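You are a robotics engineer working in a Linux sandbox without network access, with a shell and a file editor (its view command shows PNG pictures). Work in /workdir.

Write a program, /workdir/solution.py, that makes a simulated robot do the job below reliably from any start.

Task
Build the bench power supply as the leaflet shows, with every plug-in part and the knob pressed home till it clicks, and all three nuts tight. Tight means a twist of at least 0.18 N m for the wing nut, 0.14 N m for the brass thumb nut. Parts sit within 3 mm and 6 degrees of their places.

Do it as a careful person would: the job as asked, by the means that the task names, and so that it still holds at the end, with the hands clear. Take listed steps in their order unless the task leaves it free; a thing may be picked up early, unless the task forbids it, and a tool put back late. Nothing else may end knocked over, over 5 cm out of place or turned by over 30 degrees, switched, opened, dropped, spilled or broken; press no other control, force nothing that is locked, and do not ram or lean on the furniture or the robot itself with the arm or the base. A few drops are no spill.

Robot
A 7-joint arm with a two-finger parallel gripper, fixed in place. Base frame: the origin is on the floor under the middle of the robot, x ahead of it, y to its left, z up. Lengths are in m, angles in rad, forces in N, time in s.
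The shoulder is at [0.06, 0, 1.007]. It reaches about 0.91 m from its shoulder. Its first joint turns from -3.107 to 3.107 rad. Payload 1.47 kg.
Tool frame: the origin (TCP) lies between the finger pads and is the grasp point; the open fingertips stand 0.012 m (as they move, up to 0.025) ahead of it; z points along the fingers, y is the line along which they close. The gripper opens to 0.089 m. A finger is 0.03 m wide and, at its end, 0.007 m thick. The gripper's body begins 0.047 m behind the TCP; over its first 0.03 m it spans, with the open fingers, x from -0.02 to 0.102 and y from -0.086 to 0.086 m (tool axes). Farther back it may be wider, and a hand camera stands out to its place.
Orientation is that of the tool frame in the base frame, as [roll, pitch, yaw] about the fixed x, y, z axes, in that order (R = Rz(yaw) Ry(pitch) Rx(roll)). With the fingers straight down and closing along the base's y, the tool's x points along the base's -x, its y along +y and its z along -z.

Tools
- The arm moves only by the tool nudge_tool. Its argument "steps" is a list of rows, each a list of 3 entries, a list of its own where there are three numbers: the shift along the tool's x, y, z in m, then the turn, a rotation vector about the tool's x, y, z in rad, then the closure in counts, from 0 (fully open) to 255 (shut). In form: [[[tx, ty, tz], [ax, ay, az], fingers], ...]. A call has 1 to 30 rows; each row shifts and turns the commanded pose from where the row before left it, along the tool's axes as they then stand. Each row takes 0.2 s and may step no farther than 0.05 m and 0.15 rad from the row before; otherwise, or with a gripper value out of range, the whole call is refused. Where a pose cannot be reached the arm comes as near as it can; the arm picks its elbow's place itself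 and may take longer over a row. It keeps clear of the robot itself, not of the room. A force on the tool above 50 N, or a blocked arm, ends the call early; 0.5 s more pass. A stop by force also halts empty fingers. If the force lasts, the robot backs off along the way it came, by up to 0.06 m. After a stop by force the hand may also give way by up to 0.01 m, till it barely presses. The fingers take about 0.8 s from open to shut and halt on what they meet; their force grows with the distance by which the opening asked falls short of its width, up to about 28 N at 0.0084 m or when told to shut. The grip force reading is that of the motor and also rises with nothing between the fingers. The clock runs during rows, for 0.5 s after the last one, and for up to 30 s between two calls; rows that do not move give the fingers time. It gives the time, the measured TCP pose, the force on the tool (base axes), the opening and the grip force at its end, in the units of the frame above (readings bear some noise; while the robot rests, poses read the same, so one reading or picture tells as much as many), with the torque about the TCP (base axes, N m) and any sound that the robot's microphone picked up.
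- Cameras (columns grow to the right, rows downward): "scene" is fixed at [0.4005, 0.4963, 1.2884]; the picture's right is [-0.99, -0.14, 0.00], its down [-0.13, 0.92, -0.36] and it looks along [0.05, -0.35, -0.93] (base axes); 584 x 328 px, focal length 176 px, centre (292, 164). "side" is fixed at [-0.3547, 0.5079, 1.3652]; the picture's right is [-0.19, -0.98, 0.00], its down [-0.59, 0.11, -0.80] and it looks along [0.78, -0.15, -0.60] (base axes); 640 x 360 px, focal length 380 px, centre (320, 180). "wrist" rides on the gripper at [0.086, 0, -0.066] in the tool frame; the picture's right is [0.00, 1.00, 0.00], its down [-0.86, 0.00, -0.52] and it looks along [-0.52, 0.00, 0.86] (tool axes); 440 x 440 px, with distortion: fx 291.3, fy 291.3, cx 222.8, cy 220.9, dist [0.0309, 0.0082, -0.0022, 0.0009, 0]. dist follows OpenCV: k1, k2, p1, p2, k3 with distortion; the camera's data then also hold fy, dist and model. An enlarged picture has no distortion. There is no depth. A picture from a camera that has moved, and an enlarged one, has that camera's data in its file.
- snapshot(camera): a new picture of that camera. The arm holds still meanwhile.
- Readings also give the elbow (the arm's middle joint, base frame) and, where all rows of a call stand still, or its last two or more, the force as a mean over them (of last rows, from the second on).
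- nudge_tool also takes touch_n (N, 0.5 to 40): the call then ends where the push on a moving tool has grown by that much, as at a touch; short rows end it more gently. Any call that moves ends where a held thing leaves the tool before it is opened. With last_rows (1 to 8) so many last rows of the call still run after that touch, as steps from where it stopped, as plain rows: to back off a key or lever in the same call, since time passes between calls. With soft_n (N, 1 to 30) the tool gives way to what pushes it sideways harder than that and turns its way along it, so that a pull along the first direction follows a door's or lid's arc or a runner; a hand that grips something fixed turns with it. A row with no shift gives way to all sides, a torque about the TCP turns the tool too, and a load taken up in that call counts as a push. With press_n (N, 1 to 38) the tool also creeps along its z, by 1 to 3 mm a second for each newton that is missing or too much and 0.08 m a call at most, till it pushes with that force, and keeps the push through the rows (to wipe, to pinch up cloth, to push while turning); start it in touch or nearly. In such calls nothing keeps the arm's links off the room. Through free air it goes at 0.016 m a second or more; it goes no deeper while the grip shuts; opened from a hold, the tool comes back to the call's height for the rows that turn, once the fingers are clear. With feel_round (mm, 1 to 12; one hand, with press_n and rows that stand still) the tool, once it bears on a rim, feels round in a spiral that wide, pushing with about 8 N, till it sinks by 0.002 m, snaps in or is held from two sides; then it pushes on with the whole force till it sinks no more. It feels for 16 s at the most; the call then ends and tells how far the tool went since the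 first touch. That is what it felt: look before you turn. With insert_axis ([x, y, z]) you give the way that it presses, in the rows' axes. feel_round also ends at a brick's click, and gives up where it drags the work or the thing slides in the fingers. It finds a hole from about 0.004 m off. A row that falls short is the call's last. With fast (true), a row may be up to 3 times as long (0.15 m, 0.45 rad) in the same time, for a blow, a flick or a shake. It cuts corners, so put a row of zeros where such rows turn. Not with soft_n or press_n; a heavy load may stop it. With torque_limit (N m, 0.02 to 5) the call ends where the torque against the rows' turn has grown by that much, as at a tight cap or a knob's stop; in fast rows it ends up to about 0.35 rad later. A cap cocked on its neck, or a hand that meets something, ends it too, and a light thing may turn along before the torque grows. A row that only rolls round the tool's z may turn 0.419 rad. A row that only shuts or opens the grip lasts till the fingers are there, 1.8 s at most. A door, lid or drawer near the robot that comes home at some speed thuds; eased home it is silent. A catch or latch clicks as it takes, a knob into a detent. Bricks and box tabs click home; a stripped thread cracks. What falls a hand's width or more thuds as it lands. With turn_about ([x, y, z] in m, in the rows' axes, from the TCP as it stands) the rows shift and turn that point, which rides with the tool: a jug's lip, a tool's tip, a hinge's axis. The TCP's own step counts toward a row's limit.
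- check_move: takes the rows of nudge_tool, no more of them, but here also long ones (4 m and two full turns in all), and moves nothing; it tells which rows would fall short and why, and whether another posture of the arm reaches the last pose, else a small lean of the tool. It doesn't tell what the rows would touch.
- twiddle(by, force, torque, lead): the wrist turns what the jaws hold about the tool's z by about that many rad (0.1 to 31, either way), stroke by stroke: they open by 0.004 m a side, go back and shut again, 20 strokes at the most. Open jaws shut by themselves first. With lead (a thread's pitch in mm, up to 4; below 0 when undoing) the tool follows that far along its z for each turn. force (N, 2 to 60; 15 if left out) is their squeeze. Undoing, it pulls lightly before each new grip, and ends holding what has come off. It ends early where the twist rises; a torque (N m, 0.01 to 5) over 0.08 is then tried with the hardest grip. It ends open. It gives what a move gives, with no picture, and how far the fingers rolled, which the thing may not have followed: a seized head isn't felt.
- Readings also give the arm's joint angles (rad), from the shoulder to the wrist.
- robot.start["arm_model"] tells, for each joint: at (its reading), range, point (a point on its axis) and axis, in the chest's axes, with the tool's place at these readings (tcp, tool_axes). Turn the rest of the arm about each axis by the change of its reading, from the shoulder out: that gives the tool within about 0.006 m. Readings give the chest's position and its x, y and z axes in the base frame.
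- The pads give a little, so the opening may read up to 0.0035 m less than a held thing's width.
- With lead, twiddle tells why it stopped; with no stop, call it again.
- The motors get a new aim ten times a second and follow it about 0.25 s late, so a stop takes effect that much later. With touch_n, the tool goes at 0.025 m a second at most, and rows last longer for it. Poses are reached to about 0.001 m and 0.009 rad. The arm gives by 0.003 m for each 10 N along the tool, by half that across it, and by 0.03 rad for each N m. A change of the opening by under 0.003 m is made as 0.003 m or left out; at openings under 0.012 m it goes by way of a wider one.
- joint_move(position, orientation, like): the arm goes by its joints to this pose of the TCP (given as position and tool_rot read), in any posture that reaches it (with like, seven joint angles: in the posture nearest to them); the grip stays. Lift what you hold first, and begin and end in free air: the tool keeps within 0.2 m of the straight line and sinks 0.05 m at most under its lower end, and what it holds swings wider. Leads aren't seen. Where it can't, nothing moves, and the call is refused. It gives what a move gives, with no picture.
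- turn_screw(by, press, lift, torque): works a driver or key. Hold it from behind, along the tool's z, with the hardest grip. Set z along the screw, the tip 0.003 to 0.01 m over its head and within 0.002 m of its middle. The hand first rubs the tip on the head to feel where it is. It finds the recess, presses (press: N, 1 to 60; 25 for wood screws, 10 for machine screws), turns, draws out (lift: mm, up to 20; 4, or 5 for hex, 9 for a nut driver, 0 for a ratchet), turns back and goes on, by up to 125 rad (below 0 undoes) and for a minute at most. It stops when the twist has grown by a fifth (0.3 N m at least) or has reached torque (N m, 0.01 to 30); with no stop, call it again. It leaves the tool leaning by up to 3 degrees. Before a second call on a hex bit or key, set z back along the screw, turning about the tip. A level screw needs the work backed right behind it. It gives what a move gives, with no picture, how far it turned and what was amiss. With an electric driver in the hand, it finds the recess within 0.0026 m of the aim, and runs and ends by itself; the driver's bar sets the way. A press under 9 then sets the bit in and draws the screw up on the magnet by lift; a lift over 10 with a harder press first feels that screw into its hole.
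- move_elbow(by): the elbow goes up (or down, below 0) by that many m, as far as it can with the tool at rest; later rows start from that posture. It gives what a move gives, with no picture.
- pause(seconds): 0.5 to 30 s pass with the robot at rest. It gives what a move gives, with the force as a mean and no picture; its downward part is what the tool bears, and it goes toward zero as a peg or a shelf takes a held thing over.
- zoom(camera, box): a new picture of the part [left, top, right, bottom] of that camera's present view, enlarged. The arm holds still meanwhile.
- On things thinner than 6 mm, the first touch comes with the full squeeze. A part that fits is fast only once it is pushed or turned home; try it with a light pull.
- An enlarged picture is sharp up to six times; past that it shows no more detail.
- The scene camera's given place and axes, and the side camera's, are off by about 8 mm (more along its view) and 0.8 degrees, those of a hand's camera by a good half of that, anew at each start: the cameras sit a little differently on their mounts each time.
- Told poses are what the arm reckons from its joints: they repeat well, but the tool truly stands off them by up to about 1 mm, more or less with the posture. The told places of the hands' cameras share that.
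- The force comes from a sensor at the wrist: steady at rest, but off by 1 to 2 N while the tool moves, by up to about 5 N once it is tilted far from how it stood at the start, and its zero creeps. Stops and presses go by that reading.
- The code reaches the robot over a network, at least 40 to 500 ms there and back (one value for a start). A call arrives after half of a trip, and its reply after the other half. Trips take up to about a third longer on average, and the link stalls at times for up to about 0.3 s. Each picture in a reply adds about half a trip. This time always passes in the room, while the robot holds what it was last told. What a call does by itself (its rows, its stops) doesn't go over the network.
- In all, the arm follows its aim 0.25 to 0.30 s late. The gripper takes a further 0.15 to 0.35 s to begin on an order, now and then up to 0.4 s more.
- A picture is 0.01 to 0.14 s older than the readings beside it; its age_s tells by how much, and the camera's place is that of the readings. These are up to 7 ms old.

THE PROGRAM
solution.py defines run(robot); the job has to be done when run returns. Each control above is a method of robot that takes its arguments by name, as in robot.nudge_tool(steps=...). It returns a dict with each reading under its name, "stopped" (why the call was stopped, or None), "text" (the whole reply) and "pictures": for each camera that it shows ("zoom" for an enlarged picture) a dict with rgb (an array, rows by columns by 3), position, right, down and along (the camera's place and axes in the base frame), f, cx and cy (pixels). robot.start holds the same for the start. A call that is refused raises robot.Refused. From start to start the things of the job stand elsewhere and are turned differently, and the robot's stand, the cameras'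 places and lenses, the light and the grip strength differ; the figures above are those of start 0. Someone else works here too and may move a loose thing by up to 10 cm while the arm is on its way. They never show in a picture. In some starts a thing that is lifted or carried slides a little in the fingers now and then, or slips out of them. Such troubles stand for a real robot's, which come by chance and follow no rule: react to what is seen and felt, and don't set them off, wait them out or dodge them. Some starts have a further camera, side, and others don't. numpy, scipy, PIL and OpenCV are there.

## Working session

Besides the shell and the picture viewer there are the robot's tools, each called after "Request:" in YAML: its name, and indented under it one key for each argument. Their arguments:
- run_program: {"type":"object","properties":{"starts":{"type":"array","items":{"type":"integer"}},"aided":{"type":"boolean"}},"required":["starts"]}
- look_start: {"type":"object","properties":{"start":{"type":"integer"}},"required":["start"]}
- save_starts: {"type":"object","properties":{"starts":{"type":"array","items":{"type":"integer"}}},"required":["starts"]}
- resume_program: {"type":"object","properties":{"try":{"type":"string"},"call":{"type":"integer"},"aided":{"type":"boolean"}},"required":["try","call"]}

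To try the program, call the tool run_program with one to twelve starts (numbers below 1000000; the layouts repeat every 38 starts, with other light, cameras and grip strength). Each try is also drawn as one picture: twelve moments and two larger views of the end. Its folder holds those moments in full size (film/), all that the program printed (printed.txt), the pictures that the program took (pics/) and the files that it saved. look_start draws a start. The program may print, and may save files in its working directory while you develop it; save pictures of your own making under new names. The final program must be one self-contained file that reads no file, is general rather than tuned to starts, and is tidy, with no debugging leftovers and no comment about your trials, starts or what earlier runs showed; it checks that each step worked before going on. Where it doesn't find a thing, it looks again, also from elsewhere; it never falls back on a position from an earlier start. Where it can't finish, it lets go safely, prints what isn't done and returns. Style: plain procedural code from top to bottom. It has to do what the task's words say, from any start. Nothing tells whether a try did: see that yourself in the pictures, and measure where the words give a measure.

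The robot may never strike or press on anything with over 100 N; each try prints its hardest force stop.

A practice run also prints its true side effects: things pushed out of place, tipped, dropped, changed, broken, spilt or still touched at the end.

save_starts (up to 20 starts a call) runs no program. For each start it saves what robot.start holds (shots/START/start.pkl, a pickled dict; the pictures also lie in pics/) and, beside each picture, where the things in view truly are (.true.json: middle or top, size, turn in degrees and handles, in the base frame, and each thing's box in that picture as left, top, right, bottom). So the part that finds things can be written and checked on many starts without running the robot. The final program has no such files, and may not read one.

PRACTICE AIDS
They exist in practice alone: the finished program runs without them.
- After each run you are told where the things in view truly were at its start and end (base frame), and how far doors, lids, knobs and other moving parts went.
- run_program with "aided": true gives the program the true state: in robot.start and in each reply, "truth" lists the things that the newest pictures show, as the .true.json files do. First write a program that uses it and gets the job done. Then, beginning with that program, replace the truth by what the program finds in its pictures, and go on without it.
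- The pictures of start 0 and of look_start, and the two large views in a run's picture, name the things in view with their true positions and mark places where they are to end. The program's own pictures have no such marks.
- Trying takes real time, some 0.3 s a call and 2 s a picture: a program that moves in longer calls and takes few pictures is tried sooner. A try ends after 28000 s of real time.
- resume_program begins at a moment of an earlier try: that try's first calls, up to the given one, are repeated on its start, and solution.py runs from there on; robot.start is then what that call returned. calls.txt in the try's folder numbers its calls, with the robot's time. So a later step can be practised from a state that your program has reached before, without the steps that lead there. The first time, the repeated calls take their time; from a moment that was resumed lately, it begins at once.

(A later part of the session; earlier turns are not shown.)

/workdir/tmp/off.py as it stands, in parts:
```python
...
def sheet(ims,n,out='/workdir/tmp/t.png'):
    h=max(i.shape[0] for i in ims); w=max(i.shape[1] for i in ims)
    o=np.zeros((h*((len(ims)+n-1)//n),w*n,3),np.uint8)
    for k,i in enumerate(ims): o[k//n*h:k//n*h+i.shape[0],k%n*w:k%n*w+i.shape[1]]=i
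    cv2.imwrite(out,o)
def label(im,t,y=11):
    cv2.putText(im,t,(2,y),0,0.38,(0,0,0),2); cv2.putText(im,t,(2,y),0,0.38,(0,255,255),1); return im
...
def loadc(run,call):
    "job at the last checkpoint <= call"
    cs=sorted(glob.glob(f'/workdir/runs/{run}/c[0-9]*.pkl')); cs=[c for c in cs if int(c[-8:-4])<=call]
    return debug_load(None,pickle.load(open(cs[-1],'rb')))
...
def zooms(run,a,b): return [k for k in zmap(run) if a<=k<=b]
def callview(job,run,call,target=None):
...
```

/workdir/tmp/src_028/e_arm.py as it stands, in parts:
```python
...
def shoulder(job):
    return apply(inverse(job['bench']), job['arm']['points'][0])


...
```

```bash
cd /workdir; cat src/d_find.py src/f_look.py
```

```text
# ---------------------------------------------------------------- finding a shape by its colours

# How each material looks, from shade to gleam, in a picture where the plate is PLATE.
PLATE = np.array([125.0, 145.0, 165.0])
LOOKS = {
    'plate': [(42, 48, 53), (125, 145, 165), (160, 184, 205)],
    'mat': [(42, 58, 46), (108, 152, 128), (135, 190, 158)],
    'wood': [(75, 56, 36), (200, 159, 109), (250, 208, 150)],
    'board': [(80, 48, 20), (197, 120, 46), (222, 133, 30), (150, 88, 22), (175, 112, 64), (235, 160, 98)],
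    'black': [(48, 36, 26), (12, 11, 9), (50, 50, 50), (106, 103, 103)],
    'hole': [(10, 9, 7), (40, 36, 22), (100, 96, 88)],
    'core': [(110, 42, 5), (60, 18, 3), (18, 15, 13), (88, 84, 87)],
    'white': [(66, 67, 62), (130, 125, 110), (162, 158, 147), (255, 250, 244), (310, 310, 305)],
    'ivory': [(100, 70, 40), (147, 125, 90), (230, 225, 207), (290, 288, 275), (130, 125, 105)],
    'steel': [(45, 45, 42), (120, 112, 92), (190, 180, 160), (330, 330, 330), (200, 205, 210),
              (95, 110, 120), (50, 60, 62)],
    'red': [(65, 28, 29), (142, 38, 34), (255, 72, 60), (190, 78, 78), (255, 110, 105), (295, 190, 190)],
    'rubber': [(65, 28, 22), (188, 90, 76), (235, 130, 115)],
    'copper': [(79, 51, 41), (45, 24, 12), (95, 39, 9), (193, 87, 27), (260, 165, 95)],
    'orange': [(85, 46, 30), (180, 104, 68), (150, 80, 32), (280, 165, 72), (300, 190, 95), (275, 220, 172),
               (250, 184, 132), (318, 166, 44), (287, 140, 21), (122, 53, 6)],
    'yellow': [(88, 74, 32), (230, 202, 110), (268, 243, 97), (305, 270, 155), (245, 236, 170),
               (240, 238, 138), (365, 293, 60), (232, 189, 50), (110, 88, 18)],
    'brass': [(48, 33, 8), (62, 62, 28), (90, 80, 38), (215, 162, 48), (250, 195, 66), (290, 260, 115),
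              (330, 330, 270), (257, 241, 131), (293, 220, 67), (236, 160, 15)],
    'green': [(32, 54, 35), (60, 97, 63), (110, 198, 108), (120, 202, 128), (160, 240, 170)],
    'card': [(30, 48, 26), (55, 106, 69), (95, 155, 108), (120, 165, 138)],
    'blue': [(27, 41, 58), (43, 68, 105), (66, 108, 184), (90, 132, 208), (138, 175, 238)],
    'purple': [(36, 29, 47), (75, 57, 96), (156, 104, 200), (172, 106, 220), (175, 128, 215), (215, 170, 250)],
}
MATERIALS = list(LOOKS)
BACKGROUNDS = ('wood', 'mat', 'plate', 'board')


def likelihoods(gain):
    """For 32 levels of red, green and blue, the log-likelihood of each material, in tenths."""
    levels = lattice(*[np.arange(32) * 8 + 3.5] * 3)[:, [1, 0, 2]].T
    terms = np.vstack([levels, np.sum(levels ** 2, 0), np.ones(32 ** 3)]).astype('f4')
    table = []
    for looks in LOOKS.values():
        chain = np.vstack([np.linspace(a, b, int(np.abs(np.subtract(a, b)).max() / 9) + 2)
                           for a, b in zip(looks, looks[1:])])
        chain = np.minimum(chain * gain, 252)
        spread = 5.5 + 0.03 * chain.max(1, keepdims=True)
        factors = np.c_[-2 * chain, np.ones(len(chain)), np.sum(chain ** 2, 1)] / spread ** 2
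        table.append(-5 * (factors.astype('f4') @ terms).min(0))
    return np.clip(np.round(table), -80, 0).astype('i1')


def silhouette(view, solid):
    """The corners, in pixels, of as much of a solid as lies before the camera, or None."""
    corners = np.vstack([solid['low'], solid['high']])
    depth = (corners - view['camera'][:3, 3]) @ view['camera'][:3, 2] - 15
    front, back = depth > 0, depth <= 0
    if front.any():
        share = (depth[front, None] / (depth[front, None] - depth[back]))[..., None]
        cuts = corners[front, None] * (1 - share) + corners[back] * share
        pixels = project(view, np.vstack([corners[front], cuts.reshape(-1, 3)]))[0]
        if (pixels.max(0) > 0).all() and (pixels.min(0) < view['rgb'].shape[1::-1]).all():
            return cv2.convexHull(np.round(pixels).astype('i4'))
    return None


def paint(view, picture, solids, value):
    for corners in (silhouette(view, solid) for solid in solids):
        if corners is not None:
            cv2.fillConvexPoly(picture, corners, value)
    return picture


def explain(view, explained, mask, colour):
    """Notes that this colour is to be expected in and round the mask."""
    at = np.flatnonzero(cv2.dilate(mask, np.ones((5, 5))))
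    fits = view['table'][MATERIALS.index(colour), view['levels'].flat[at]] if colour in LOOKS else -10
    explained.flat[at] = np.maximum(explained.flat[at], fits)


def read_colours(job, view):
    """Sets the view's colour table, for the exposure that the bench's own surfaces show."""
    ground = np.full(view['rgb'].shape[:2], 255, 'u1')
    for solid in GROUND + moved(BOARD, job['board']):
        paint(view, ground, [solid], MATERIALS.index(solid['colour']))
    sight = np.zeros_like(ground)
    sight[1:-1, 1:-1] = 1
    paint(view, sight, view['screens'], 0)
    tone, ratios = blurred(view['rgb']), [np.ones(1)]
    for name in BACKGROUNDS:
        shown = tone[::3, ::3][(ground + 1)[::3, ::3] * sight[::3, ::3] == MATERIALS.index(name) + 1]
        ratio = shown / LOOKS[name][1] / job['cast']
        ratios.append(ratio[ratio.max(1) < 1.3 * ratio.min(1), 1])
    gain = job['cast'] * np.median(np.concatenate(ratios))
    table, levels = likelihoods(gain), (tone.astype('u2') // 8) @ np.array([1024, 32, 1], 'u2')
    view.update(table=table, levels=levels, sight=sight,
                bare=np.where(ground == 255, -10, np.maximum(table.max(0) - 25, -40)[levels]))
    for name in BACKGROUNDS:
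        explain(view, view['bare'], (ground == MATERIALS.index(name)).astype('u1'), name)


def expect(job, view, solids):
    """Sets, for each pixel, how well the bench and these solids explain it."""
    if 'table' not in view:
        read_colours(job, view)
    view['explained'] = view['bare'].copy()
    for colour in {s['colour'] for s in solids}:
        mask = paint(view, np.zeros_like(view['sight']), [s for s in solids if s['colour'] == colour], 1)
        if mask.any():
            explain(view, view['explained'], mask, colour)


def evidence(view, points, materials):
    """How much each point's pixel speaks for its material, and whether it is in sight."""
    pixels = project(view, points)[0] + 0.5
    height, width = view['levels'].shape
    at = (np.clip(pixels[..., 1], 0, height - 1).astype('i4') * width
          + np.clip(pixels[..., 0], 0, width - 1).astype('i4'))
    fits = view['table'].take(view['levels'].take(at) + materials * np.int32(32 ** 3))
    return np.maximum(fits - view['explained'].take(at), -25) * np.float32(0.1), view['sight'].take(at)


def colour_scores(shape, poses, views):
    """The evidence over the shape's silhouette at each pose, and the silhouette's area (mm2)."""
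    own_points, own_areas, materials = shape['faces']
    turned = np.swapaxes(poses[:, :3, :3], 1, 2).astype('f4')
    points, areas = own_points @ turned + poses[:, None, :3, 3].astype('f4'), own_areas @ turned
    score = area = count = 0.0
    for view in views:
        rays = view['camera'][:3, 3].astype('f4') - points
        facing = np.einsum('ijk,ijk->ij', areas, rays) * view['range'] ** 2
        facing /= np.linalg.norm(rays.mean(1, keepdims=True), axis=2) ** 3
        value, in_sight = evidence(view, points, materials)
        weight = np.maximum(facing, 0) * in_sight
        if len(poses) == 1:
            eye = apply(inverse(poses[0]), view['camera'][:3, 3])
            weight *= ~hidden(shape['solids'], own_points + 0.1 * unit(own_areas), eye)
        score, area, count = score + weight * value, area + weight, count + in_sight
    count = np.maximum(count, 1)
    return np.sum(score / count, 1), np.sum(area / count, 1)


def jiggle(poses, centre, shifts, turns):
    """Copies of each pose, shifted at random and turned at random about the shape's centre."""
    random = np.random.default_rng(int(abs(poses.sum()) * 1e3))
    poses = np.repeat(poses[:, None], 24, 1)
    sizes = random.uniform(0.2, 1, (*poses.shape[:2], 1)) * (np.arange(24) > 0)[:, None]
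    spin = Rotation.from_rotvec((random.normal(size=(*poses.shape[:2], 3)) * sizes
                                 * np.radians(turns)).reshape(-1, 3)).as_matrix()
    pivots = poses[..., :3, :3] @ centre + poses[..., :3, 3]
    poses[..., :3, :3] = spin.reshape(*poses.shape[:2], 3, 3) @ poses[..., :3, :3]
    poses[..., :3, 3] = (pivots + random.normal(size=pivots.shape) * sizes * shifts
                         - poses[..., :3, :3] @ centre)
    return poses


def climb(poses, centre, score, shifts, turns, rounds=12):
    """Random hill climbing from each of the poses."""
    for size in np.geomspace(1, 0.2, rounds):
        tries = jiggle(poses, centre, np.multiply(shifts, size), np.multiply(turns, size))
        scores = score(tries.reshape(-1, 4, 4)).reshape(len(poses), -1)
        poses = tries[np.arange(len(poses)), scores.argmax(1)]
    return poses, scores.max(1)


def resting_turns(shape):
    """One rotation for each side that the shape can rest on, the upright one first."""
    ups = [(0, 0, 1), (0, 0, -1), (0, 1, 0), (1, 0, 0), (0, -1, 0), (-1, 0, 0)]
    ups = ups[:{0: 3, 1: 6, 2: 4}[shape['symmetry']]]
    turns = [np.eye(3), turn((1, 0, 0), 180), *[swing(up, UP) for up in ups[2:]]]
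    return turns[:1] + turns[2:] if shape['reversible'] else turns


def likely_places(shape, views, floor, low, high):
    """Up to four places within the bounds where the shape's main colour is seen."""
    xs, ys = np.arange(low[0], high[0], 2.0), np.arange(low[1], high[1], 2.0)
    grid = lattice(xs, ys, [0])
    grid[:, 2] = height_at(floor[0], grid) + min(shape['radius'] / 2, 14)
    total, count = np.zeros(len(grid)), 0.5
    for view in views:
        value, in_sight = evidence(view, grid, MATERIALS.index(shape['colour']))
        total, count = total + np.maximum(value, -0.3) * in_sight, count + in_sight
    heat = cv2.GaussianBlur((total / count).reshape(len(ys), len(xs)), (0, 0), min(shape['radius'] / 5, 6))
    peaks = np.flatnonzero((heat == cv2.dilate(heat, np.ones((13, 13)))) & (heat > max(0.1, 0.3 * heat.max())))
    return grid[peaks[np.argsort(-heat.flat[peaks])[:4]]]


def seeing(views, point):
    return [v for v in views if within(v, project(v, point)[0], -30)
            and not hidden(FURNITURE, point[None], v['camera'][:3, 3])]


def resting_scores(shape, poses, views, floor):
    """The colour evidence, less a penalty for sinking into the floor or floating over it."""
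    gap = np.maximum(-headroom(floor[0], poses, shape['body']), headroom(floor[1], poses, shape['hull']))
    return colour_scores(shape, poses, views)[0] - np.maximum(gap - 1, 0) * shape['radius'] * 2


def flat_poses(shape, place, views, floor):
    """The likely poses of a shape that lies flat near a place, as score, side and pose."""
    def score(poses):
        return resting_scores(shape, poses, views, floor)

    starts, sides, mark = [], [], np.array(shape.get('mark', shape['middle']))
    for side, rest in enumerate(resting_turns(shape) + [swing(up, UP) for up in shape['tilts']]):
        yaws = range(0, 360, 20) if shape['symmetry'] or abs(rest[2, 2]) < 0.9 else [0]
        poses = np.array([frame(place + (x, y, 0), turn(UP, yaw) @ rest) @ frame(-mark)
                          for yaw in yaws for x in (-6, 0, 6) for y in (-6, 0, 6)])
        poses[:, 2, 3] -= headroom(floor[0], poses, shape['body'])
        scores = score(poses).reshape(len(yaws), 9)
        best = scores.max(1)
        peaks = np.flatnonzero((best >= np.roll(best, 1)) & (best >= np.roll(best, -1)))
        for i in sorted(peaks, key=lambda i: -best[i])[:4]:
            starts.append(poses[9 * i + scores[i].argmax()])
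            sides.append(side)
    poses, scores = climb(np.array(starts), mark, score, 3.0, (0, 0, 10), 7)
    return list(zip(scores, sides, poses))


def in_holder(pose):
    return pose[2, 2] > 0.95 and inside(HOLDERS, apply(pose, [(0, 0, -4)])).any()


def bearing_points(shape, pose):
    """The points that a shape may rest on; in a holder its pins bear nothing."""
    return shape['body' if in_holder(pose) else 'hull']


def at_rest(shape, pose, floor, flat):
    """A belief that the shape stays on what is under it, and with the same side up if it is flat."""
    points = bearing_points(shape, pose)
    under = height_at(floor[0], apply(pose, points))

    def belief(other):
        gap = (apply(other, points)[:, 2] - under).min()
        return np.r_[3 * gap / np.hypot(1, gap / 6), (other[2, :3] - pose[2, :3]) * 1000 * flat]
    return belief


def merit(shape, pose, views, screens, flat=True):
    """Colour and edge evidence for a pose, as shares of what could be had, and in all."""
    score, area = np.ravel(colour_scores(shape, pose[None], views))
    colour, edges = score / (area + 1) / 2.5, edge_share(shape, pose, views, screens)
    return dict(pose=pose, area=area, colour=colour, edges=edges, flat=flat,
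                total=min(area, 3300) ** 0.6 * (colour + 0.3) * (edges if flat else edges - 0.045))


def refine(shape, start, views, floor, screens, flat):
    """The pose that a rough one leads to, lying flat or leaning."""
    def score(poses):
        return resting_scores(shape, poses, views, floor)

    pose = climb(start[None], shape['middle'], score, 2.0, (0, 0, 4) if flat else 5, 7)[0][0]
    pose = fit_edges(shape, pose, views, (1.8, 1.2, 0.9, 0.7) if flat else (3, 2.2, 1.6, 1.2, 0.9, 0.7),
                     screens, at_rest(shape, pose, floor, flat))
    return merit(shape, pose, views, screens, flat)


def leanings(shape, pose):
    """The pose, tipped by a good bit in each of four ways."""
    middle = apply(pose, shape['middle'])
    along = unit(pose[:3, 2] * [1, 1, 0] if abs(pose[2, 2]) < 0.7 else pose[:3, 0] * [1, 1, 0])
    return [frame(middle, turn(axis, angle)) @ frame(-middle) @ pose
            for axis in (along, np.cross(UP, along)) for angle in (-24, 24)]


def laid_flat(job, shape, pose, eye):
    """The pose, levelled and moved along the line of sight till it lies on the bare ground."""
    middle, side = apply(pose, shape['middle']), pose[:3, np.abs(pose[2, :3]).argmax()]
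    axes = swing(side * np.sign(side[2]) + 1e-9, UP) @ pose[:3, :3]
    height = height_at(job['ground'], middle) - ((shape['corners'] - shape['middle']) @ axes[2]).min()
    return frame(eye + (middle - eye) * (height - eye[2]) / (middle - eye)[2], axes) @ frame(-shape['middle'])


def floor_of(job):
    """The height of the fixed things and the fitted parts, narrowed and widened a little."""
    heights = draw_heights(job['ground'].copy(), fixtures(job) + solids_of(p for p in job['parts'] if p['done']))
    return -widen(-heights, 1.5), widen(heights, 1.5)


def near(solids, point, distance):
    return [s for s in solids if np.max(s['normals'] @ point - s['offsets']) < distance]


def rate(job, part, pose, views, flat=True):
    """What merit() makes of the part once it has been fitted from this rough pose."""
    middle = apply(pose, part['shape']['middle'])
    screens = near(FURNITURE + fixtures(job) + solids_of(others(job, part)), middle, 45)
< truncated 52 characters > middle) or views, job['floor'], screens, flat)


def expect_others(job, part, views):
    known = fixtures(job) + solids_of(others(job, part)) + FURNITURE
    for view in views:
        expect(job, view, known)


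def find_part(job, part, views, low, high):
    """The best pose of a part within the bounds, as merit() gives it, or None."""
    shape, found = part['shape'], []
    expect_others(job, part, views)
    for number, place in enumerate(likely_places(shape, views, job['floor'], low, high)):
        found += [(score, (number, side), pose)
                  for score, side, pose in flat_poses(shape, place, seeing(views, place) or views, job['floor'])]
    found.sort(key=lambda f: -f[0])
    chosen, tried = [], []
    for score, side, pose in found:
        if score > max(0, 0.5 * found[0][0]) and tried.count(side) < 2 and len(tried) < 9:
            chosen.append(pose)
            tried += [side] * (1 if shape['symmetry'] else 2)
    if part['pose'] is not None and seeing(views, middle_of(part)):
        chosen.append(part['pose'])
    rated = sorted((rate(job, part, pose, views) for pose in chosen), key=lambda r: -r['total'])
    for first in rated[:4]:
        if first['total'] > 0.7 * rated[0]['total'] and not (in_holder(first['pose']) and first['edges'] > 0.6):
            low = laid_flat(job, shape, first['pose'], np.mean([view['camera'][:3, 3] for view in views], 0))
            rated += [rate(job, part, low, views)] if (first['pose'] - low)[2, 3] > 1.5 else []
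            tipped = leanings(shape, first['pose']) if rated[0]['edges'] < 0.68 else []
            rated += [rate(job, part, pose, views, False) for pose in (first['pose'], *tipped)]
    return max(rated, key=lambda r: r['total'], default=None)


# ---------------------------------------------------------------- looking

def camera_of(job, told):
    return inverse(job['bench']) @ told @ job['mount']


def make_view(job, picture, distance):
    axes = Rotation.from_matrix(np.array([picture['right'], picture['down'], picture['along']]).T)
    told = frame(np.array(picture['position']) * 1000, axes.as_matrix())
    gap = job['reply']['finger_gap'] * 1000
    return dict(rgb=picture['rgb'], f=picture['f'], told=told, range=distance, camera=camera_of(job, told),
                centre=np.array([picture['cx'], picture['cy']]) - 0.5,
                screens=moved(finger_solids(gap), tool_pose(job)))


def look(job, target=None, radius=None):
    """An enlarged picture of the hand's camera, of all within the radius round the target."""
    lens = job['lens']
    size = lens['rgb'].shape[0]
    half, middle, distance = size / 2, np.array([size, size]) / 2, 450.0
    if target is not None:
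        x, y, z = apply(inverse(tool_pose(job) @ LENS @ job['mount']), target)
        distance = float(np.linalg.norm([x, y, z]))
        half = np.clip(lens['f'] * radius * distance / z ** 2, size / 12, half)
        middle = np.clip(np.array([x, y]) * lens['f'] / z + [lens['cx'], lens['cy']], half, size - half)
    (left, top), side = (middle - half).astype(int).tolist(), int(2 * half)
    picture = job['robot'].zoom(camera='wrist', box=[left, top, left + side, top + side])['pictures']['zoom']
    job['tool'] = shifted(job['tool'], np.array(picture['position']) * 1000 - apply(job['tool'], LENS[:3, 3]))
    return make_view(job, picture, distance)


def viewpoint(target, eye, heading, dip=8.0):
    """The tool pose that puts the camera at the eye, on the heading's side of the hand."""
    along = unit(target - eye)
    right = unit(np.cross(along, heading))
    axes = np.array([right, np.cross(along, right), along]).T @ turn((1, 0, 0), -dip)
    return frame(eye, axes) @ inverse(LENS)


def go_to_see(job, target, distance, bearing, slant, maps, heading=None):
    """Brings the camera near the wanted line of sight; bearing 0 is from beyond the target."""
    outward = unit((target - shoulder(job)) * [1, 1, 0])
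    wanted = turn(UP, bearing) @ (outward * np.sin(np.radians(slant)) + UP * np.cos(np.radians(slant)))
    side = (bearing + 180) % 360 - 180
    headings = [turn(UP, yaw) @ outward
                for yaw in (np.clip(side, -110, 110) if slant > 25 else 0, np.clip(side, -50, 50), 0)]
    for retreat in (0.0, 0.15, -0.15, 0.3, -0.3, 0.45, 0.6):
        eye = target + unit(wanted - outward * retreat) * distance
        for ahead in headings if heading is None else [heading, *headings]:
            pose = viewpoint(target, eye, ahead)
            if headroom(maps[9.0], pose, hand_points(job)) > 20 and posture(job, pose, fold=2.72) is not None:
                with suppress(NoWay):
                    return go(job, pose, maps)
    raise Setback('no place to look from')


def board_in(view):
    """The orange oblong's pose and the colour of the blue plate round it, or None."""
    tone = blurred(view['rgb'])
    red, green, blue = np.moveaxis(tone + 5, 2, 0)
    orange = ((red > 1.3 * green) & (green > 1.35 * blue)).astype('u1')
    plate = (blue > 1.12 * red) & (blue > 0.98 * green)
    orange = cv2.morphologyEx(orange, cv2.MORPH_CLOSE, np.ones((5, 5)))
    eye, axes = view['camera'][:3, 3], view['camera'][:3, :3]
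    for contour in sorted(cv2.findContours(orange, cv2.RETR_EXTERNAL, cv2.CHAIN_APPROX_NONE)[0],
                          key=cv2.contourArea, reverse=True)[:5]:
        patch = cv2.fillConvexPoly(np.zeros_like(orange), cv2.convexHull(contour), 1)
        border = cv2.dilate(patch, np.ones((21, 21))) > cv2.dilate(patch, np.ones((7, 7)))
        if patch.sum() < 2000 or plate[border].mean() < 0.35 or not within(view, contour, 2).all():
            continue
        rays = np.c_[(contour[:, 0] - view['centre']) / view['f'], np.ones(len(contour))] @ axes.T
        middle, sides, angle = cv2.minAreaRect((1000 * rays[:, :2] / -rays[:, 2:]).astype('f4'))
        if 1.45 < max(sides) / min(sides) < 1.75:
            drop = 1000 * (262 + 164) / sum(sides)
            place = eye + np.r_[np.array(middle) / 1000, -1] * drop
            return (frame(place, turn(UP, angle + 90 * (sides[1] > sides[0]))),
                    np.median(tone[border & plate], 0))
    return None


def level(pose):
    return pose[:2, 2] * 2000


def align(job, shape, pose, views, shift, yaw):
    """Fits a level shape whose pose is known to within about this shift (mm) and yaw (degrees)."""
    for view in views:
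        expect(job, view, [])
    poses, scores = climb(np.array([pose] * 4), shape['middle'], lambda p: colour_scores(shape, p, views)[0],
                          shift, (0, 0, yaw), 16)
    return fit_edges(shape, poses[scores.argmax()], views, (2, 1.5, 1, 0.8), belief=level)


def move_frame(job, change, views=()):
    """Takes a pose of the bench frame as its new origin."""
    job['bench'], job['aim'] = job['bench'] @ change, inverse(change) @ job['aim']
    for view in views:
        view.update(screens=moved(view['screens'], inverse(change)), camera=camera_of(job, view['told']))
        view.pop('table', None)


def recognise_board(job, view, board, plate):
    """Makes the board the origin of the bench frame, if its sockets are where they belong."""
    sockets, before = job['sockets'], job['bench']
    job['cast'] = plate / PLATE / (plate / PLATE)[1]
    guesses = []
    for yaw in (0, 180):
        guess = before @ board @ frame(axes=turn(UP, yaw)) @ frame(-BOARD_MIDDLE)
        move_frame(job, inverse(job['bench']) @ guess, [view])
        pose = align(job, sockets, frame(), [view], 6.0, 1.5)
        guesses.append((merit(sockets, pose, [view], [])['colour'], guess @ pose))
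    share, best = max(guesses, key=lambda g: g[0])
    debug('board', [round(g[0], 2) for g in guesses])
    move_frame(job, inverse(job['bench']) @ (best if share > 0.4 else before))
    return share > 0.4


def find_bench(job):
    """Looks round from high up till the board is seen."""
    centre = shoulder(job)
    for radius, height in ((470, 260), (380, 330), (560, 220)):
        for bearing in (22, 60, -20, -65):
            outward = turn(UP, bearing) @ [1, 0, 0]
            eye = centre + outward * (radius - 60) + UP * height
            pose = viewpoint(centre + outward * radius - UP * 250, eye, outward)
            angles = posture(job, pose, fold=2.72)
            if angles is None:
                continue
            lift = centre[2] + 80 - tool_pose(job)[2, 3]
            if lift > 0:
                travel(job, raised(tool_pose(job), lift))
            seen = swing_to(job, pose, angles) and board_in(look(job))
            if seen and recognise_board(job, look(job, seen[0][:3, 3], 170), *seen):
                job['skyline'] = widen(job['ground'], 45)
                return
    raise Setback('the board is nowhere to be seen')


def fit_mount(job, views):
    """Finds the camera's error on its mount and the board's pose that make the views agree.
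    Each view may also be shifted a little, as the arm's own error differs with its posture."""
    sockets = job['sockets']
    poses = [align(job, sockets, frame(), [view], 6.0, 1.0) for view in views]
    stiffness = np.r_[[0.2] * 3, [60] * 3, [0.2] * 3, [60] * 3, [2.0] * 3 * len(views)]
    for reach in (20.0, 3.0, 2.0, 2.0, 1.5, 1.0, 0.8):
        matches = [match_edges(sockets, p, v, min(reach, 1.0), v['screens']) for p, v in zip(poses, views)]

        def placed(x):
            return [v['camera'] @ inverse(twist(x[6:12])) @ inverse(v['camera']) @ shifted(twist(x[:6]), s)
                    for v, s in zip(views, x[12:].reshape(-1, 3))]

        step = solve(lambda x: np.concatenate([misfit(m, p) for m, p in zip(matches, placed(x))]),
                     np.concatenate([m['strength'] * m['length'] for m in matches]), len(stiffness), reach,
                     lambda x: np.r_[x * stiffness, 20 * level(job['bench'] @ twist(x[:6]))])
        job['mount'] = job['mount'] @ twist(step[6:12])
        move_frame(job, twist(step[:6]), views)
        poses = [frame(shift) for shift in step[12:].reshape(-1, 3)]
    support = [edge_share(sockets, pose, [view]) for pose, view in zip(poses, views)]
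    debug('calibrate', np.round(support, 2), np.round(job['mount'][:3, 3], 2), np.round(np.degrees(rotation_vector(job['mount'])), 2), np.round(job['bench'][:3, 3], 2), np.round(np.degrees(rotation_vector(job['bench'])), 2), np.round(np.linalg.norm(step[12:].reshape(-1, 3), axis=1), 2))
    return np.median(support) > 0.6 and np.median(np.abs(step[12:])) < 1.0


def calibrate(job):
    """Looks at the board from all sides, to learn how the camera sits on its mount."""
    maps = height_maps(job)
    for distance in (290, 320, 260):
        views = []
        for bearing, slant in ((0, 0), (100, 42), (60, 30), (180, 15), (-60, 30), (-100, 42)):
            go_to_see(job, BOARD_MIDDLE, distance, bearing, slant, maps)
            views.append(look(job, BOARD_MIDDLE, 125))
        if fit_mount(job, views):
            return
    raise Setback('the views of the board do not agree')


def fit_plate(job, views):
    """Makes the plate the origin of the bench frame; the board has some play on it."""
    plate = align(job, job['holders'], frame(), views, 1.5, 1.0)
    plate[2, 3] = 0.0
    debug('plate', np.round(plate[:3, 3], 2), np.round(np.degrees(rotation_vector(plate)), 2), round(np.divide(*edge_support(job['holders'], plate, views)), 2))
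    move_frame(job, plate, views)
    job['board'] = inverse(plate)
    job['floor'] = floor_of(job)


ZONES = np.array([(-285, 100, 0), (10, 100, 0), (325, 100, 0)], float)
DESK = ((-445, -85), (520, 280))

# The order in which parts are sought, the plainest first, and the stretch of x to try first.
SEARCH = {
    'meter panel': (-110, 110),
    **dict.fromkeys(['transformer', 'rubber pad', 'clamp disc', 'rectifier', 'yellow fuse', 'red fuse',
                     'knob', 'wing nut'], (-445, -100)),
    **dict.fromkeys(['regulator card', 'capacitor', 'purple relay', 'orange relay', 'white relay',
                     'terminal block', 'thumb nut', 'spacer'], (100, 520)),
}


def survey_views(job, middle, bearings):
    """Pictures of a third of the desk, in four tiles from each of the sides."""
    maps, views = height_maps(job), []
    for bearing in bearings:
        go_to_see(job, middle, 420, bearing, 17, maps, heading=(0, 1, 0))
        views += [look(job, middle + (x, y, 0), 108) for x in (-92, 92) for y in (-92, 92)]
    return views


def convincing(job, part, found, edges=0.45):
    """Whether what was found has the part's edges and colours, and is not in the place of another."""
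    if found is None or found['edges'] < edges or found['colour'] < np.clip(0.8 - 1.5 * found['edges'], -0.4, -0.1):
        return False
    points = apply(found['pose'], part['shape']['body'])
    solids = near(FURNITURE + solids_of(others(job, part)), points.mean(0), 100)
    return inside(solids, points, -1.0).mean() < 0.1 and height_at(job['ground'], points.mean(0)) < 1


def note_pose(job, part, pose):
    """Notes where a loose part is; one that seems to float or sink a little is on what is under it."""
    gap = float(headroom(job['floor'][0], pose, bearing_points(part['shape'], pose)))
    part['pose'] = raised(pose, -gap if -2.5 < gap < 6.5 else 0)


def survey(job):
    """Finds the plate and the parts, each first on its own side and then anywhere."""
    views = [survey_views(job, middle, (-90, 90)) for middle in ZONES]
    fit_plate(job, sum(views, []))
    for anywhere in (False, True):
        for part in sorted(job['parts'], key=lambda p: list(SEARCH).index(p['name'])):
            left, right = (DESK[0][0], DESK[1][0]) if anywhere else SEARCH[part['name']]
            if part['pose'] is None:
                shown = [v for middle, some in zip(ZONES, views) if left < middle[0] < right for v in some]
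                found = find_part(job, part, shown, (left, DESK[0][1]), (right, DESK[1][1]))
                debug_found('survey', job, part, found, shown)
                part['last'] = np.array([(left + right) / 2, 100, 0])
                if convincing(job, part, found):
                    note_pose(job, part, found['pose'])


def new_job(robot):
    """All that is known about the job. The told places of the tool and of its camera differ by an
    offset; the camera's are the ones used."""
    ground = draw_heights(np.full(MAP_SIZE, DESK_TOP, 'f4'), GROUND + FURNITURE)
    lens, told = robot.start['pictures']['wrist'], told_pose(robot.start)
    offset = np.array(lens['position']) * 1000 - apply(told, LENS[:3, 3])
    return dict(robot=robot, reply=robot.start, arm=arm_model(robot.start), lens=lens, offset=offset,
                tool=shifted(told, offset), aim=shifted(told, offset), gap=OPEN, held=None, clicks=0,
                bench=frame(), board=frame(), mount=frame(), cast=np.ones(3), parts=make_parts(),
                sockets=make_shape(SOCKETS, 2.5, 3000), holders=make_shape(HOLDERS, 2.0, 1500),
                ground=ground, skyline=np.full(MAP_SIZE, -1e4, 'f4'), felt=[])
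```

```bash
cd /workdir; cat src/c_edges.py; cat tmp/off.py tmp/ed.py tmp/cs.py tmp/lg.sh; ls runs | tail -20
```

```text
# ---------------------------------------------------------------- fitting a shape to edges

def project(view, points):
    """Pixels and depths of points of the bench frame."""
    local = (points - view['camera'][:3, 3]) @ view['camera'][:3, :3]
    depth = np.maximum(local[..., 2], 1.0)
    return local[..., :2] * (view['f'] / depth)[..., None] + view['centre'], depth


def within(view, pixels, border=0):
    height, width = view['rgb'].shape[:2]
    return ((pixels >= border) & (pixels <= np.array([width, height]) - 1 - border)).all(-1)


def blurred(picture, blur=0.7):
    return cv2.GaussianBlur(picture.astype('f4'), (0, 0), blur)


def colours_along(view, lines, blur):
    """The picture's colours at the pixels of these lines."""
    pixels = np.clip(lines, 0, np.array(view['rgb'].shape[1::-1]) - 1).astype('f4')
    (left, top), (right, bottom) = (np.maximum(ends, 0).astype(int)
                                    for ends in (pixels.min((0, 1)) - 5, pixels.max((0, 1)) + 7))
    patch = blurred(view['rgb'][top:bottom, left:right], blur)
    return cv2.remap(patch, pixels - np.array([left, top], 'f4'), None, cv2.INTER_LINEAR,
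                     borderMode=cv2.BORDER_REPLICATE)


def outline(shape, pose, view, screens=()):
    """The shape's edge points that the view sees: indices, places in the shape's frame."""
    rows = shape['edges']
    eye = apply(inverse(pose), view['camera'][:3, 3])
    rays = unit(eye - rows[:, :3])
    first, second, fillet = rows[:, 6:9], rows[:, 9:12], rows[:, 12:13]
    facing_a, facing_b = np.sum(rays * first, 1), np.sum(rays * second, 1)
    bend = np.sum(first * second, 1)
    rim = facing_a * facing_b < 0
    crease = (np.minimum(facing_a, facing_b) > 0.12) & (bend < 0.85)
    end_on = np.abs(np.sum(rays * rows[:, 3:6], 1)) > 0.97
    outward = unit(np.cross(rows[:, 3:6], rays))
    outward *= np.sign(np.sum(outward * (first + second), 1))[:, None]
    outward[~rim] = unit(first + second)[~rim]
    points = rows[:, :3] + rows[:, 14:17] + fillet * (outward - (first + second) / (1 + bend)[:, None])
    seen = np.where((rim | crease) & ~end_on)[0]
    seen = seen[within(view, project(view, apply(pose, points[seen]))[0], 4)]
    seen = seen[~hidden(shape['solids'], rows[seen, :3], eye)]
    seen = seen[~hidden(screens, apply(pose, rows[seen, :3]), view['camera'][:3, 3])]
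    return seen, points[seen]


def match_edges(shape, pose, view, reach, screens=()):
    """For each edge point, the nearest clear edge of the picture within reach (mm)."""
    seen, points = outline(shape, pose, view, screens)
    if len(seen) == 0:
        return None
    pixels, depth = project(view, apply(pose, points))
    ahead = project(view, apply(pose, points + shape['edges'][seen, 3:6]))[0] - pixels
    scale = view['f'] / np.median(depth)
    along = unit(ahead)
    across = along[:, ::-1] * [-1, 1]
    span = max(2.5, reach * scale)
    pitch = max(0.7, span / 14)
    steps = np.arange(-int(span / pitch) - 2, int(span / pitch) + 3) * pitch
    line = pixels[:, None] + across[:, None] * steps[None, :, None]
    lines = np.vstack([line + along[:, None] * side for side in np.array([-1, 0, 1]) * max(1.2, 0.3 * scale)])
    profile = sum(np.split(colours_along(view, lines, 1.6 if pitch > 1.5 else 0.7), 3)) / 3
    slope = np.linalg.norm(profile[:, 2:] - profile[:, :-2], axis=2) / (2 * pitch)
    left, middle, right = slope[:, :-2], slope[:, 1:-1], slope[:, 2:]
    strength = middle / (middle + 6.0) * ((middle >= left) & (middle > right) & (middle > 1.5))
    best = np.argmax(strength * np.exp(-0.5 * (steps[2:-2] / (0.75 * span)) ** 2), 1)
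    left, middle, right, strength = (a[np.arange(len(best)), best]
                                     for a in (left, middle, right, strength))
    fraction = 0.5 * (left - right) / np.minimum(left - 2 * middle + right, -1e-6)
    offset = steps[2:-2][best] + np.clip(fraction, -0.5, 0.5) * pitch
    return dict(view=view, seen=seen, points=points, across=across, scale=scale,
                found=pixels + across * offset[:, None], strength=strength,
                length=shape['edges'][seen, 13] * np.linalg.norm(ahead, axis=1) / scale)


def misfit(match, pose):
    """How far (mm) the edges found lie beside the edges of the shape at this pose."""
    pixels = project(match['view'], apply(pose, match['points']))[0]
    return np.sum((pixels - match['found']) * match['across'], 1) / match['scale']


def solve(errors, weights, size, reach, prior):
    """Robust Gauss-Newton; prior(x) gives extra errors that are not down-weighted."""
    x = np.zeros(size)
    probes = np.eye(size) * 1e-5
    error, extra = errors(x), prior(x)
    slopes = np.array([errors(p) - error for p in probes]).T / 1e-5
    extra_slopes = np.array([prior(p) - extra for p in probes]).T / 1e-5
    for width in (1.0, 0.6, 0.4, 0.3, 0.25):
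        w = weights / (1 + ((error + slopes @ x) / (width * reach)) ** 2) ** 2
        x = -np.linalg.solve(slopes.T @ (slopes * w[:, None]) + extra_slopes.T @ extra_slopes,
                             slopes.T @ (w * error) + extra_slopes.T @ extra)
    return x


def fit_edges(shape, pose, views, reaches=(2.5, 1.5, 1.0, 0.6, 0.5), screens=(), belief=None):
    """Refines a pose; belief(pose) gives errors for what else is known about it."""
    damping = np.array([1, 1, 1, 10, 10, 10]) * 0.25
    for reach in reaches:
        matches = [match_edges(shape, pose, v, reach, [*screens, *v['screens']]) for v in views]
        matches = [m for m in matches if m]
        if not matches:
            break
        step = solve(
            lambda x: np.concatenate([misfit(m, pose @ twist(x)) for m in matches]),
            np.concatenate([m['strength'] * m['length'] for m in matches]), 6, reach,
            lambda x: np.r_[x * damping, belief(pose @ twist(x)) if belief else []])
        pose = pose @ twist(step)
    return pose


def edge_support(shape, pose, views, screens=()):
    """The length (mm) of the shape's edges that the views confirm, and the length in view."""
    confirmed = total = 0.0
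    for view in views:
        m = match_edges(shape, pose, view, 0.6, [*screens, *view['screens']])
        if m:
            near = np.exp(-0.5 * (misfit(m, pose) / max(0.3, 0.8 / m['scale'])) ** 2)
            confirmed += np.sum(m['length'] * near * np.minimum(1, m['strength'] / 0.4))
            total += m['length'].sum()
    return confirmed, total


def edge_share(shape, pose, views, screens=()):
    confirmed, length = edge_support(shape, pose, views, screens)
    return confirmed / (length + 1)


def as_seen(shape, pose, view):
    """The shape with its edges moved to where the view shows them; faint ones count for less."""
    match, rows = match_edges(shape, pose, view, 0.6, view['screens']), shape['edges'].copy()
    clear = match['strength'] > 0.3
    depth = project(view, apply(pose, match['points']))[1]
    offsets = -misfit(match, pose) * match['scale'] * depth / view['f'] * clear
    rows[match['seen'], 14:17] += offsets[:, None] * match['across'] @ view['camera'][:3, :2].T @ pose[:3, :3]
    rows[match['seen'][~clear], 13] *= 0.3
    return dict(shape, edges=rows)


def scan_edges(shape, poses, shifts, view, screens=()):
    """For each pose and each shift of it, how well the shape's outline lies on edges of the picture."""
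    across, down = (cv2.Sobel(blurred(view['rgb']), -1, *order) / 8 for order in ((1, 0), (0, 1)))
    slopes = [np.linalg.norm(across * np.cos(a) + down * np.sin(a), axis=2) for a in np.arange(8) * np.pi / 8]
    ridges = np.array([s / (s + 5) - cv2.GaussianBlur(s / (s + 5), (0, 0), 5) for s in slopes])
    scores = np.zeros((len(poses), len(shifts)))
    for row, pose in zip(scores, poses):
        seen, points = outline(shape, pose, view, [*screens, *view['screens']])
        seen, points = seen[::len(seen) // 160 + 1], points[::len(seen) // 160 + 1]
        ahead = np.subtract(*(project(view, apply(pose, points + k * shape['edges'][seen, 3:6]))[0] for k in (1, 0)))
        way = np.round(np.arctan2(-ahead[:, 0], ahead[:, 1]) * 8 / np.pi).astype(int) % 8
        length = shape['edges'][seen, 13] * np.linalg.norm(ahead, axis=1)
        pixels = (project(view, apply(pose, points) + shifts[:, None])[0] + 0.5).astype(int)
        x, y = np.moveaxis(np.clip(pixels, 0, np.array(ridges.shape[:0:-1]) - 1), 2, 0)
        row[:] = ridges[way, y, x] @ length / (length.sum() + 1)
    return scores
# offline helpers
import sys,pickle,glob,json,time,os,numpy as np,cv2
sys.path.insert(0,'/workdir')
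import solution as S
from solution import *
np.set_printoptions(suppress=True,precision=2,linewidth=170)
class R: pass
def fatten(v):
    return dict(v)
def mkjob(s):
    r=R(); r.start=pickle.load(open(f'/workdir/shots/{s%38 if s%38<20 else 0}/start.pkl','rb')); return new_job(r)
def overlay(view,items,scale=2,screens=()):
    im=cv2.resize(view['rgb'][...,::-1],None,fx=scale,fy=scale,interpolation=cv2.INTER_CUBIC)
    for shape,pose,*col in items:
        seen,pts=outline(shape,pose,view,screens)
        for p in (project(view,apply(pose,pts))[0]+0.5)*scale-0.5:
            cv2.circle(im,tuple(np.round(p).astype(int)),0 if scale<3 else 1,col[0] if col else (255,0,255),-1)
    return im
def crop(view,shape,pose,size=150,r=None):
    c,d=project(view,apply(pose,shape['middle'])); h=(r or shape['radius']*1.35)*view['f']/d; k=size/2/h
    M=np.array([[k,0,size/2-k*c[0]],[0,k,size/2-k*c[1]]])
    im=cv2.warpAffine(np.ascontiguousarray(view['rgb'][...,::-1]),M,(size,size),flags=cv2.INTER_CUBIC)
    seen,pts=outline(shape,pose,view)
    for p in project(view,apply(pose,pts))[0]*k+M[:,2]:
        cv2.circle(im,tuple(np.round(p).astype(int)),0,(255,0,255) if shape.get('colour') not in('purple','red') else (0,255,0),-1)
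    return im
def sheet(ims,n,out='/workdir/tmp/t.png'):
    h=max(i.shape[0] for i in ims); w=max(i.shape[1] for i in ims)
    o=np.zeros((h*((len(ims)+n-1)//n),w*n,3),np.uint8)
    for k,i in enumerate(ims): o[k//n*h:k//n*h+i.shape[0],k%n*w:k%n*w+i.shape[1]]=i
    cv2.imwrite(out,o)
def label(im,t,y=11):
    cv2.putText(im,t,(2,y),0,0.38,(0,0,0),2); cv2.putText(im,t,(2,y),0,0.38,(0,255,255),1); return im
def picview(job,path,gap=89,dist=300.):
    d=json.load(open(path[:-4]+'.json')); d['rgb']=cv2.imread(path)[...,::-1].copy()
    axes=Rotation.from_matrix(np.array([d['right'],d['down'],d['along']]).T).as_matrix()
    tool=frame(np.array(d['position'])*1000,axes)@inverse(frame((85.7,0.9,-67.3),LENS[:3,:3]))
    job['reply']=dict(position=tool[:3,3]/1000,tool_rot=Rotation.from_matrix(tool[:3,:3]).as_euler('xyz'),finger_gap=gap/1000)
    return make_view(job,d,dist)
def loadv(f):
    d=pickle.load(open(f,'rb')); job=debug_load(None,d['state']); return d,job,job['parts'][d['index']],[fatten(v) for v in d['views']]
def old(v):
    R=np.array(v['R']); R=R if R[2,2]<0 and abs(np.linalg.det(R)-1)<.01 else R
    return fatten(dict(rgb=v['rgb'],f=v['f'],centre=np.array([v['cx'],v['cy']])-0.5,camera=frame(v['c'],R),screens=[],range=200.))
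import re
def loadc(run,call):
    "job at the last checkpoint <= call"
    cs=sorted(glob.glob(f'/workdir/runs/{run}/c[0-9]*.pkl')); cs=[c for c in cs if int(c[-8:-4])<=call]
    return debug_load(None,pickle.load(open(cs[-1],'rb')))
def zmap(run):
    calls=[int(l.split()[0]) for l in open(f'/workdir/runs/{run}/calls_full.txt') if re.match(r'\d+ zoom',l)]
    pics=sorted(glob.glob(f'/workdir/runs/{run}/pics/*_zoom.png'),key=lambda p:int(os.path.basename(p).split('_')[0]))
    return dict(zip(calls,pics[len(pics)-len(calls):] if len(pics)>len(calls) else pics))
def calltext(run):
    L=open(f'/workdir/runs/{run}/calls_full.txt').read().split('\n'); return {int(a.split()[0]):(a,b) for a,b in zip(L[::2],L[1::2])}
def zooms(run,a,b): return [k for k in zmap(run) if a<=k<=b]
def callview(job,run,call,target=None):
    L=calltext(run); k=call
    while k not in L or 'finger_gap' not in L[k][1]: k-=1
    g=lambda n: json.loads(re.search(n+r': (\[.*?\]|\S+)',L[k][1])[1])
    job['reply']=dict(position=g('position'),tool_rot=g('tool_rot'),finger_gap=g('finger_gap')); job['reply']['joint angles']=g('joint angles')
    job['tool']=shifted(told_pose(job['reply']),job['offset'])
    p=zmap(run)[call][:-4]; d=json.load(open(p+'.json')); d['rgb']=cv2.imread(p+'.png')[...,::-1].copy()
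    job['tool']=shifted(job['tool'],np.array(d['position'])*1000-apply(job['tool'],LENS[:3,3]))
    v=make_view(job,d,450.)
    if target is not None: v['range']=float(np.linalg.norm(v['camera'][:3,3]-target))
    return v
def sub(f,a,b,n=1):
    s=open('/workdir/src/'+f).read(); assert s.count(a)>=1,(f,a)
    assert n!=1 or s.count(a)==1,(f,a,s.count(a)); open('/workdir/src/'+f,'w').write(s.replace(a,b))
def between(f,a,b,new):
    s=open('/workdir/src/'+f).read(); i=s.index(a); j=s.index(b,i+1) if b else len(s)
    open('/workdir/src/'+f,'w').write(s[:i]+new+s[j:])
import glob,re,sys,collections
T=collections.defaultdict(lambda: collections.defaultdict(list))
for f in sorted(glob.glob(f'/workdir/runs/{sys.argv[1]}*/log.txt')):
    st=f.split('start')[1].split('/')[0]
    for l in open(f):
        m=re.search(r'(%s) (.*?) c(-?\d\.\d+) e(\d\.\d+)'%sys.argv[2],l)
        if m: T[m[2]][st].append(float(m[int(sys.argv[3]) if len(sys.argv)>3 else 3]))
for n,d in T.items(): print('%-15s'%n,' '.join('%s:%d'%(s,100*min(v)) for s,v in d.items()))
#!/bin/bash
# lg.sh RUN FROM TO [exclude-regex] [width]
awk -v a=$2 -v b=$3 '$1>=a && $1<=b' /workdir/runs/$1/log.txt | grep -v -E "${4:-creep|review}" | sed -E 's/\[ +/[/g; s/ +\]/]/g; s/ +/ /g; s/tcp in part/@/; s/\. /. /g' | cut -c1-${5:-150}
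026_start2
026_start3
026_start4
026_start6
026_start7
026_start8
026_start9
027_start6
028_start11
028_start13
028_start14
028_start15
028_start16
028_start17
028_start18
028_start19
028_start2
028_start5
028_start6
028_start7
```

```bash
cd /workdir/tmp; grep -n -E "wing nut" ../runs/028_start6/log.txt | sed -E 's/\[ +/[/g; s/ +\]/]/g; s/ +/ /g' | cut -c1-190 | head -30; ls ../runs/028_start6/c*.pkl | xargs -n1 basename | tr '\n' ' '
```

```text
12: 46 survey wing nut c0.75 e0.72 LEAN [-275.52 258.19 6.54] up [-0.36 0.93 -0.02]
83: 132 move wing nut drag 0.60 0 0 w 0.0 drop 0.0 (0.0, 0.0) tcp in part [-14.56 27.24 6.54] to [-260.11 243.74 6.85]
84: 138 close wing nut c0.65 e0.86 LEAN [-274.28 258.49 6.79] up [-0.34 0.94 0.] [1.23 0.3 0.11] [1.7 0.71 1.47]
85: 138 move wing nut drag 0.60 0 0 w 0.0 drop 0.0 (0.0, 0.0) tcp in part [-13.6 27.56 6.97] to [-262.15 237.94 6.79]
89: 143 move wing nut shift 0.36 14l 14l w 31.6 drop 3.0 [38.6 38.6] tcp in part [-7.33 20.27 13.93] to [-318.53 134.84 6.76]
90: 149 close wing nut c0.58 e0.81 LEAN [-269.9 267.43 3.24] up [-0.41 -0.01 -0.91] [-10.93 21.8 -3.58] [-80.51 23.47 -27.95]
91: 149 SETBACK wing nut there is no room to take hold of it
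93: 161 search wing nut c0.67 e0.75 LEAN [-270.79 267.4 2.89] up [-0.38 -0.04 -0.92]
94: 161 search wing nut c0.65 e0.75 LEAN [-270.79 267.4 2.88] up [0.38 0.04 -0.92]
95: 161 SETBACK wing nut there is no room to take hold of it
97: 171 search wing nut c0.68 e0.51 LEAN [-269.03 264.98 6.51] up [0.74 0.01 -0.67]
98: 171 search wing nut c0.60 e0.62 LEAN [-271.17 266.44 2.32] up [-0.33 -0.17 -0.93]
99: 171 SETBACK wing nut there is no room to take hold of it
101: 181 search wing nut c0.66 e0.55 LEAN [-268.19 265.24 6.58] up [0.75 0.08 -0.66]
102: 181 search wing nut c0.62 e0.52 LEAN [-268.31 264.08 5.92] up [0.66 0.09 -0.75]
103: 211 search wing nut c0.62 e0.62 LEAN [-270.97 267.34 2.39] up [-0.34 -0.1 -0.94]
104: 211 search wing nut c0.62 e0.61 LEAN [-270.99 267.3 2.39] up [-0.34 -0.11 -0.94]
106: 211 SETBACK wing nut there is no room to take hold of it
108: 221 search wing nut c0.61 e0.51 LEAN [-269.56 265.49 6.38] up [0.72 -0.11 -0.69]
109: 221 search wing nut c0.63 e0.69 LEAN [-271.58 267.19 2.87] up [-0.38 -0.01 -0.92]
110: 221 SETBACK wing nut there is no room to take hold of it
112: 231 search wing nut c0.65 e0.81 LEAN [-270.54 267.62 2.76] up [0.37 0.04 -0.93]
113: 231 search wing nut c0.66 e0.81 LEAN [-270.53 267.63 2.76] up [-0.37 -0.04 -0.93]
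c0046.pkl c0080.pkl c0106.pkl c0132.pkl c0149.pkl c0161.pkl c0171.pkl c0211.pkl c0221.pkl c0284.pkl c0333.pkl c0403.pkl c0480.pkl c0508.pkl c0557.pkl c0630.pkl c0644.pkl c0669.pkl c0693.pkl c0735.pkl c0808.pkl c0862.pkl c0910.pkl c0936.pkl c0962.pkl c1034.pkl c1360.pkl c1475.pkl c1583.pkl c1761.pkl c1862.pkl c1863.pkl 
```

```bash
cd /workdir/tmp; cat ins.py; grep -h "twists" ../runs/028_*/log.txt | awk '{print $NF}' | tr '\n' ' '; echo; grep -h SETBACK ../runs/028_*/log.txt | cut -c14- | sed -E 's/[0-9]+/N/g' | sort | uniq -c | sort -rn
```

```text
import sys,re,glob
# ins.py RUNPREFIX [part filter]: one line per insertion attempt
def nums(s): return [float(x) for x in re.findall(r'-?\d+\.?\d*(?:e-?\d+)?',s)]
rows=[]
for f in sorted(glob.glob(f'/workdir/runs/{sys.argv[1]}*/log.txt')):
    st=f.split('start')[1].split('/')[0]; cur=None
    for l in open(f):
        w=l.split()
        if len(w)<2: continue
        if w[1]=='move':
            m=re.search(r'move (.*) (mount|hold|turn|shift) \S+ (\S+) (\S+) w (\S+) drop (\S+)',l); name,purpose,lean,wd,drop=m[1],m[2],m[4],m[5],m[6]
        elif w[1] in('held','SLID'): held=w[1][0]; ev=''
        elif w[1]=='local': loc=nums(l[l.index('['):])[:2]; ev=''
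        elif w[1]=='creep' and 'stopped' in l and 'ev' in dir():
            v=nums(l[l.index('creep')+5:]); ev+=' T%.1f(%.1f,%.1f)'%(v[0]+v[3],v[1],v[2])
        elif w[1]=='press':
            v=nums(l[l.index('}')+1:]); ev+=' P%s z%.1f tz%.2f%s'%(w[2],v[2],v[11],' SNAP' if 'snap' in l else '')
            if w[2]!='9' and rows: rows[-1][1]+=ev[ev.rindex(' P'):]
        elif w[1]=='in':
            rows.append([name,'%s/%s %s %s w%s d%s L%s %s loc(%.1f,%.1f)%s =>%s'%(st,w[0],name[:6],purpose[0],wd,drop[0],lean,held,*loc,ev,w[3])])
for n,r in sorted(rows,key=lambda r:r[0].split()[-1]):
    if len(sys.argv)<3 or re.search(sys.argv[2],r) or re.search(sys.argv[2],n): print(r)
0.301 0.226 0.219 0.341 0.21 0.244 0.34 0.237 0.216 0.29 0.211 0.211 0.416 0.228 0.255 0.326 0.251 0.233 0.293 0.234 0.256 0.321 0.259 0.213 0.31 0.276 0.217 0.339 0.223 0.241 0.228 0.019 0.0 0.0 0.393 0.22 0.243 
      6 capacitor the capacitor is not where it was seen
      5 yellow fuse the pose is out of reach
      5 wing nut there is no room to take hold of it
      4 capacitor the capacitor is nowhere to be seen
      3 thumb nut the thumb nut took a twist of only N.N N m
      3 purple relay the purple relay does not come away
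      2 wing nut the fingers closed to N mm instead of N mm
      2 thumb nut the thumb nut has slid too far in the fingers
      1 transformer the arm fell short of its aim
      1 terminal block there is no room to take hold of it
      1 terminal block the terminal block slipped out of the fingers
      1 regulator card the regulator card slipped out of the fingers
      1 rectifier the rectifier is not where it was seen
      1 orange relay the fingers closed to N mm instead of N mm
      1 in let_go the arm fell short of its aim
      1 capacitor the fingers closed to N mm instead of N mm
      1 capacitor the capacitor slipped out of the fingers
      1 capacitor the arm fell short of its aim
```

```bash
cd /workdir/tmp; cat > e1.py <<'EOF'
from off import *
run='028_start6'
job=loadc(run,132); part=job['parts'][3]
print(part['pose'], shoulder(job))
ims=[]
for c in zooms(run,133,149):
    v=callview(job,run,c); ims.append(label(cv2.resize(v['rgb'][...,::-1],(330,330)),str(c)))
sheet(ims,4)
EOF
python e1.py; ./lg.sh 028_start6 132 149 'zzz' 160
```

```text
[[  -0.85   -0.32    0.41 -278.9 ]
 [   0.37    0.16    0.91  250.58]
 [  -0.36    0.93   -0.02    6.85]
 [   0.      0.      0.      1.  ]] [ -19.68 -229.85  256.16]
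 132 seat clamp disc c0.16 e0.86 [-97.84 209.24 45.54] up [-0. -0. 1.] [-0.25 0.43 0.22] [-0.08 0.05 1.29]
 132 rise -0.08
 132 CHECKPOINT clamp disc clock 210 cpu 54 real 465 mem 268
 132 move wing nut drag 0.60 0 0 w 0.0 drop 0.0 (0.0, 0.0) @ [-14.56 27.24 6.54] to [-260.11 243.74 6.85]
 138 close wing nut c0.65 e0.86 LEAN [-274.28 258.49 6.79] up [-0.34 0.94 0.] [1.23 0.3 0.11] [1.7 0.71 1.47]
 138 move wing nut drag 0.60 0 0 w 0.0 drop 0.0 (0.0, 0.0) @ [-13.6 27.56 6.97] to [-262.15 237.94 6.79]
 140 creep 5 [-0.11 -0.1 -0.39] [-0. -0.08 -0.15] [0.5, 0.3, -0.7] None
 141 creep -3 [-0.31 0.5 4.01] [-0. -0.08 -0.15] [-0.2, -0.2, -0.1] stopped in row 6: the for
 142 dragged 1.0052286257811005 True
 143 move wing nut shift 0.36 14l 14l w 31.6 drop 3.0 [38.6 38.6] @ [-7.33 20.27 13.93] to [-318.53 134.84 6.76]
 149 close wing nut c0.58 e0.81 LEAN [-269.9 267.43 3.24] up [-0.41 -0.01 -0.91] [-10.93 21.8 -3.58] [-80.51 23.47 -27.95]
 149 SETBACK wing nut there is no room to take hold of it
 149 CHECKPOINT setback clock 244 cpu 66 real 524 mem 268
```

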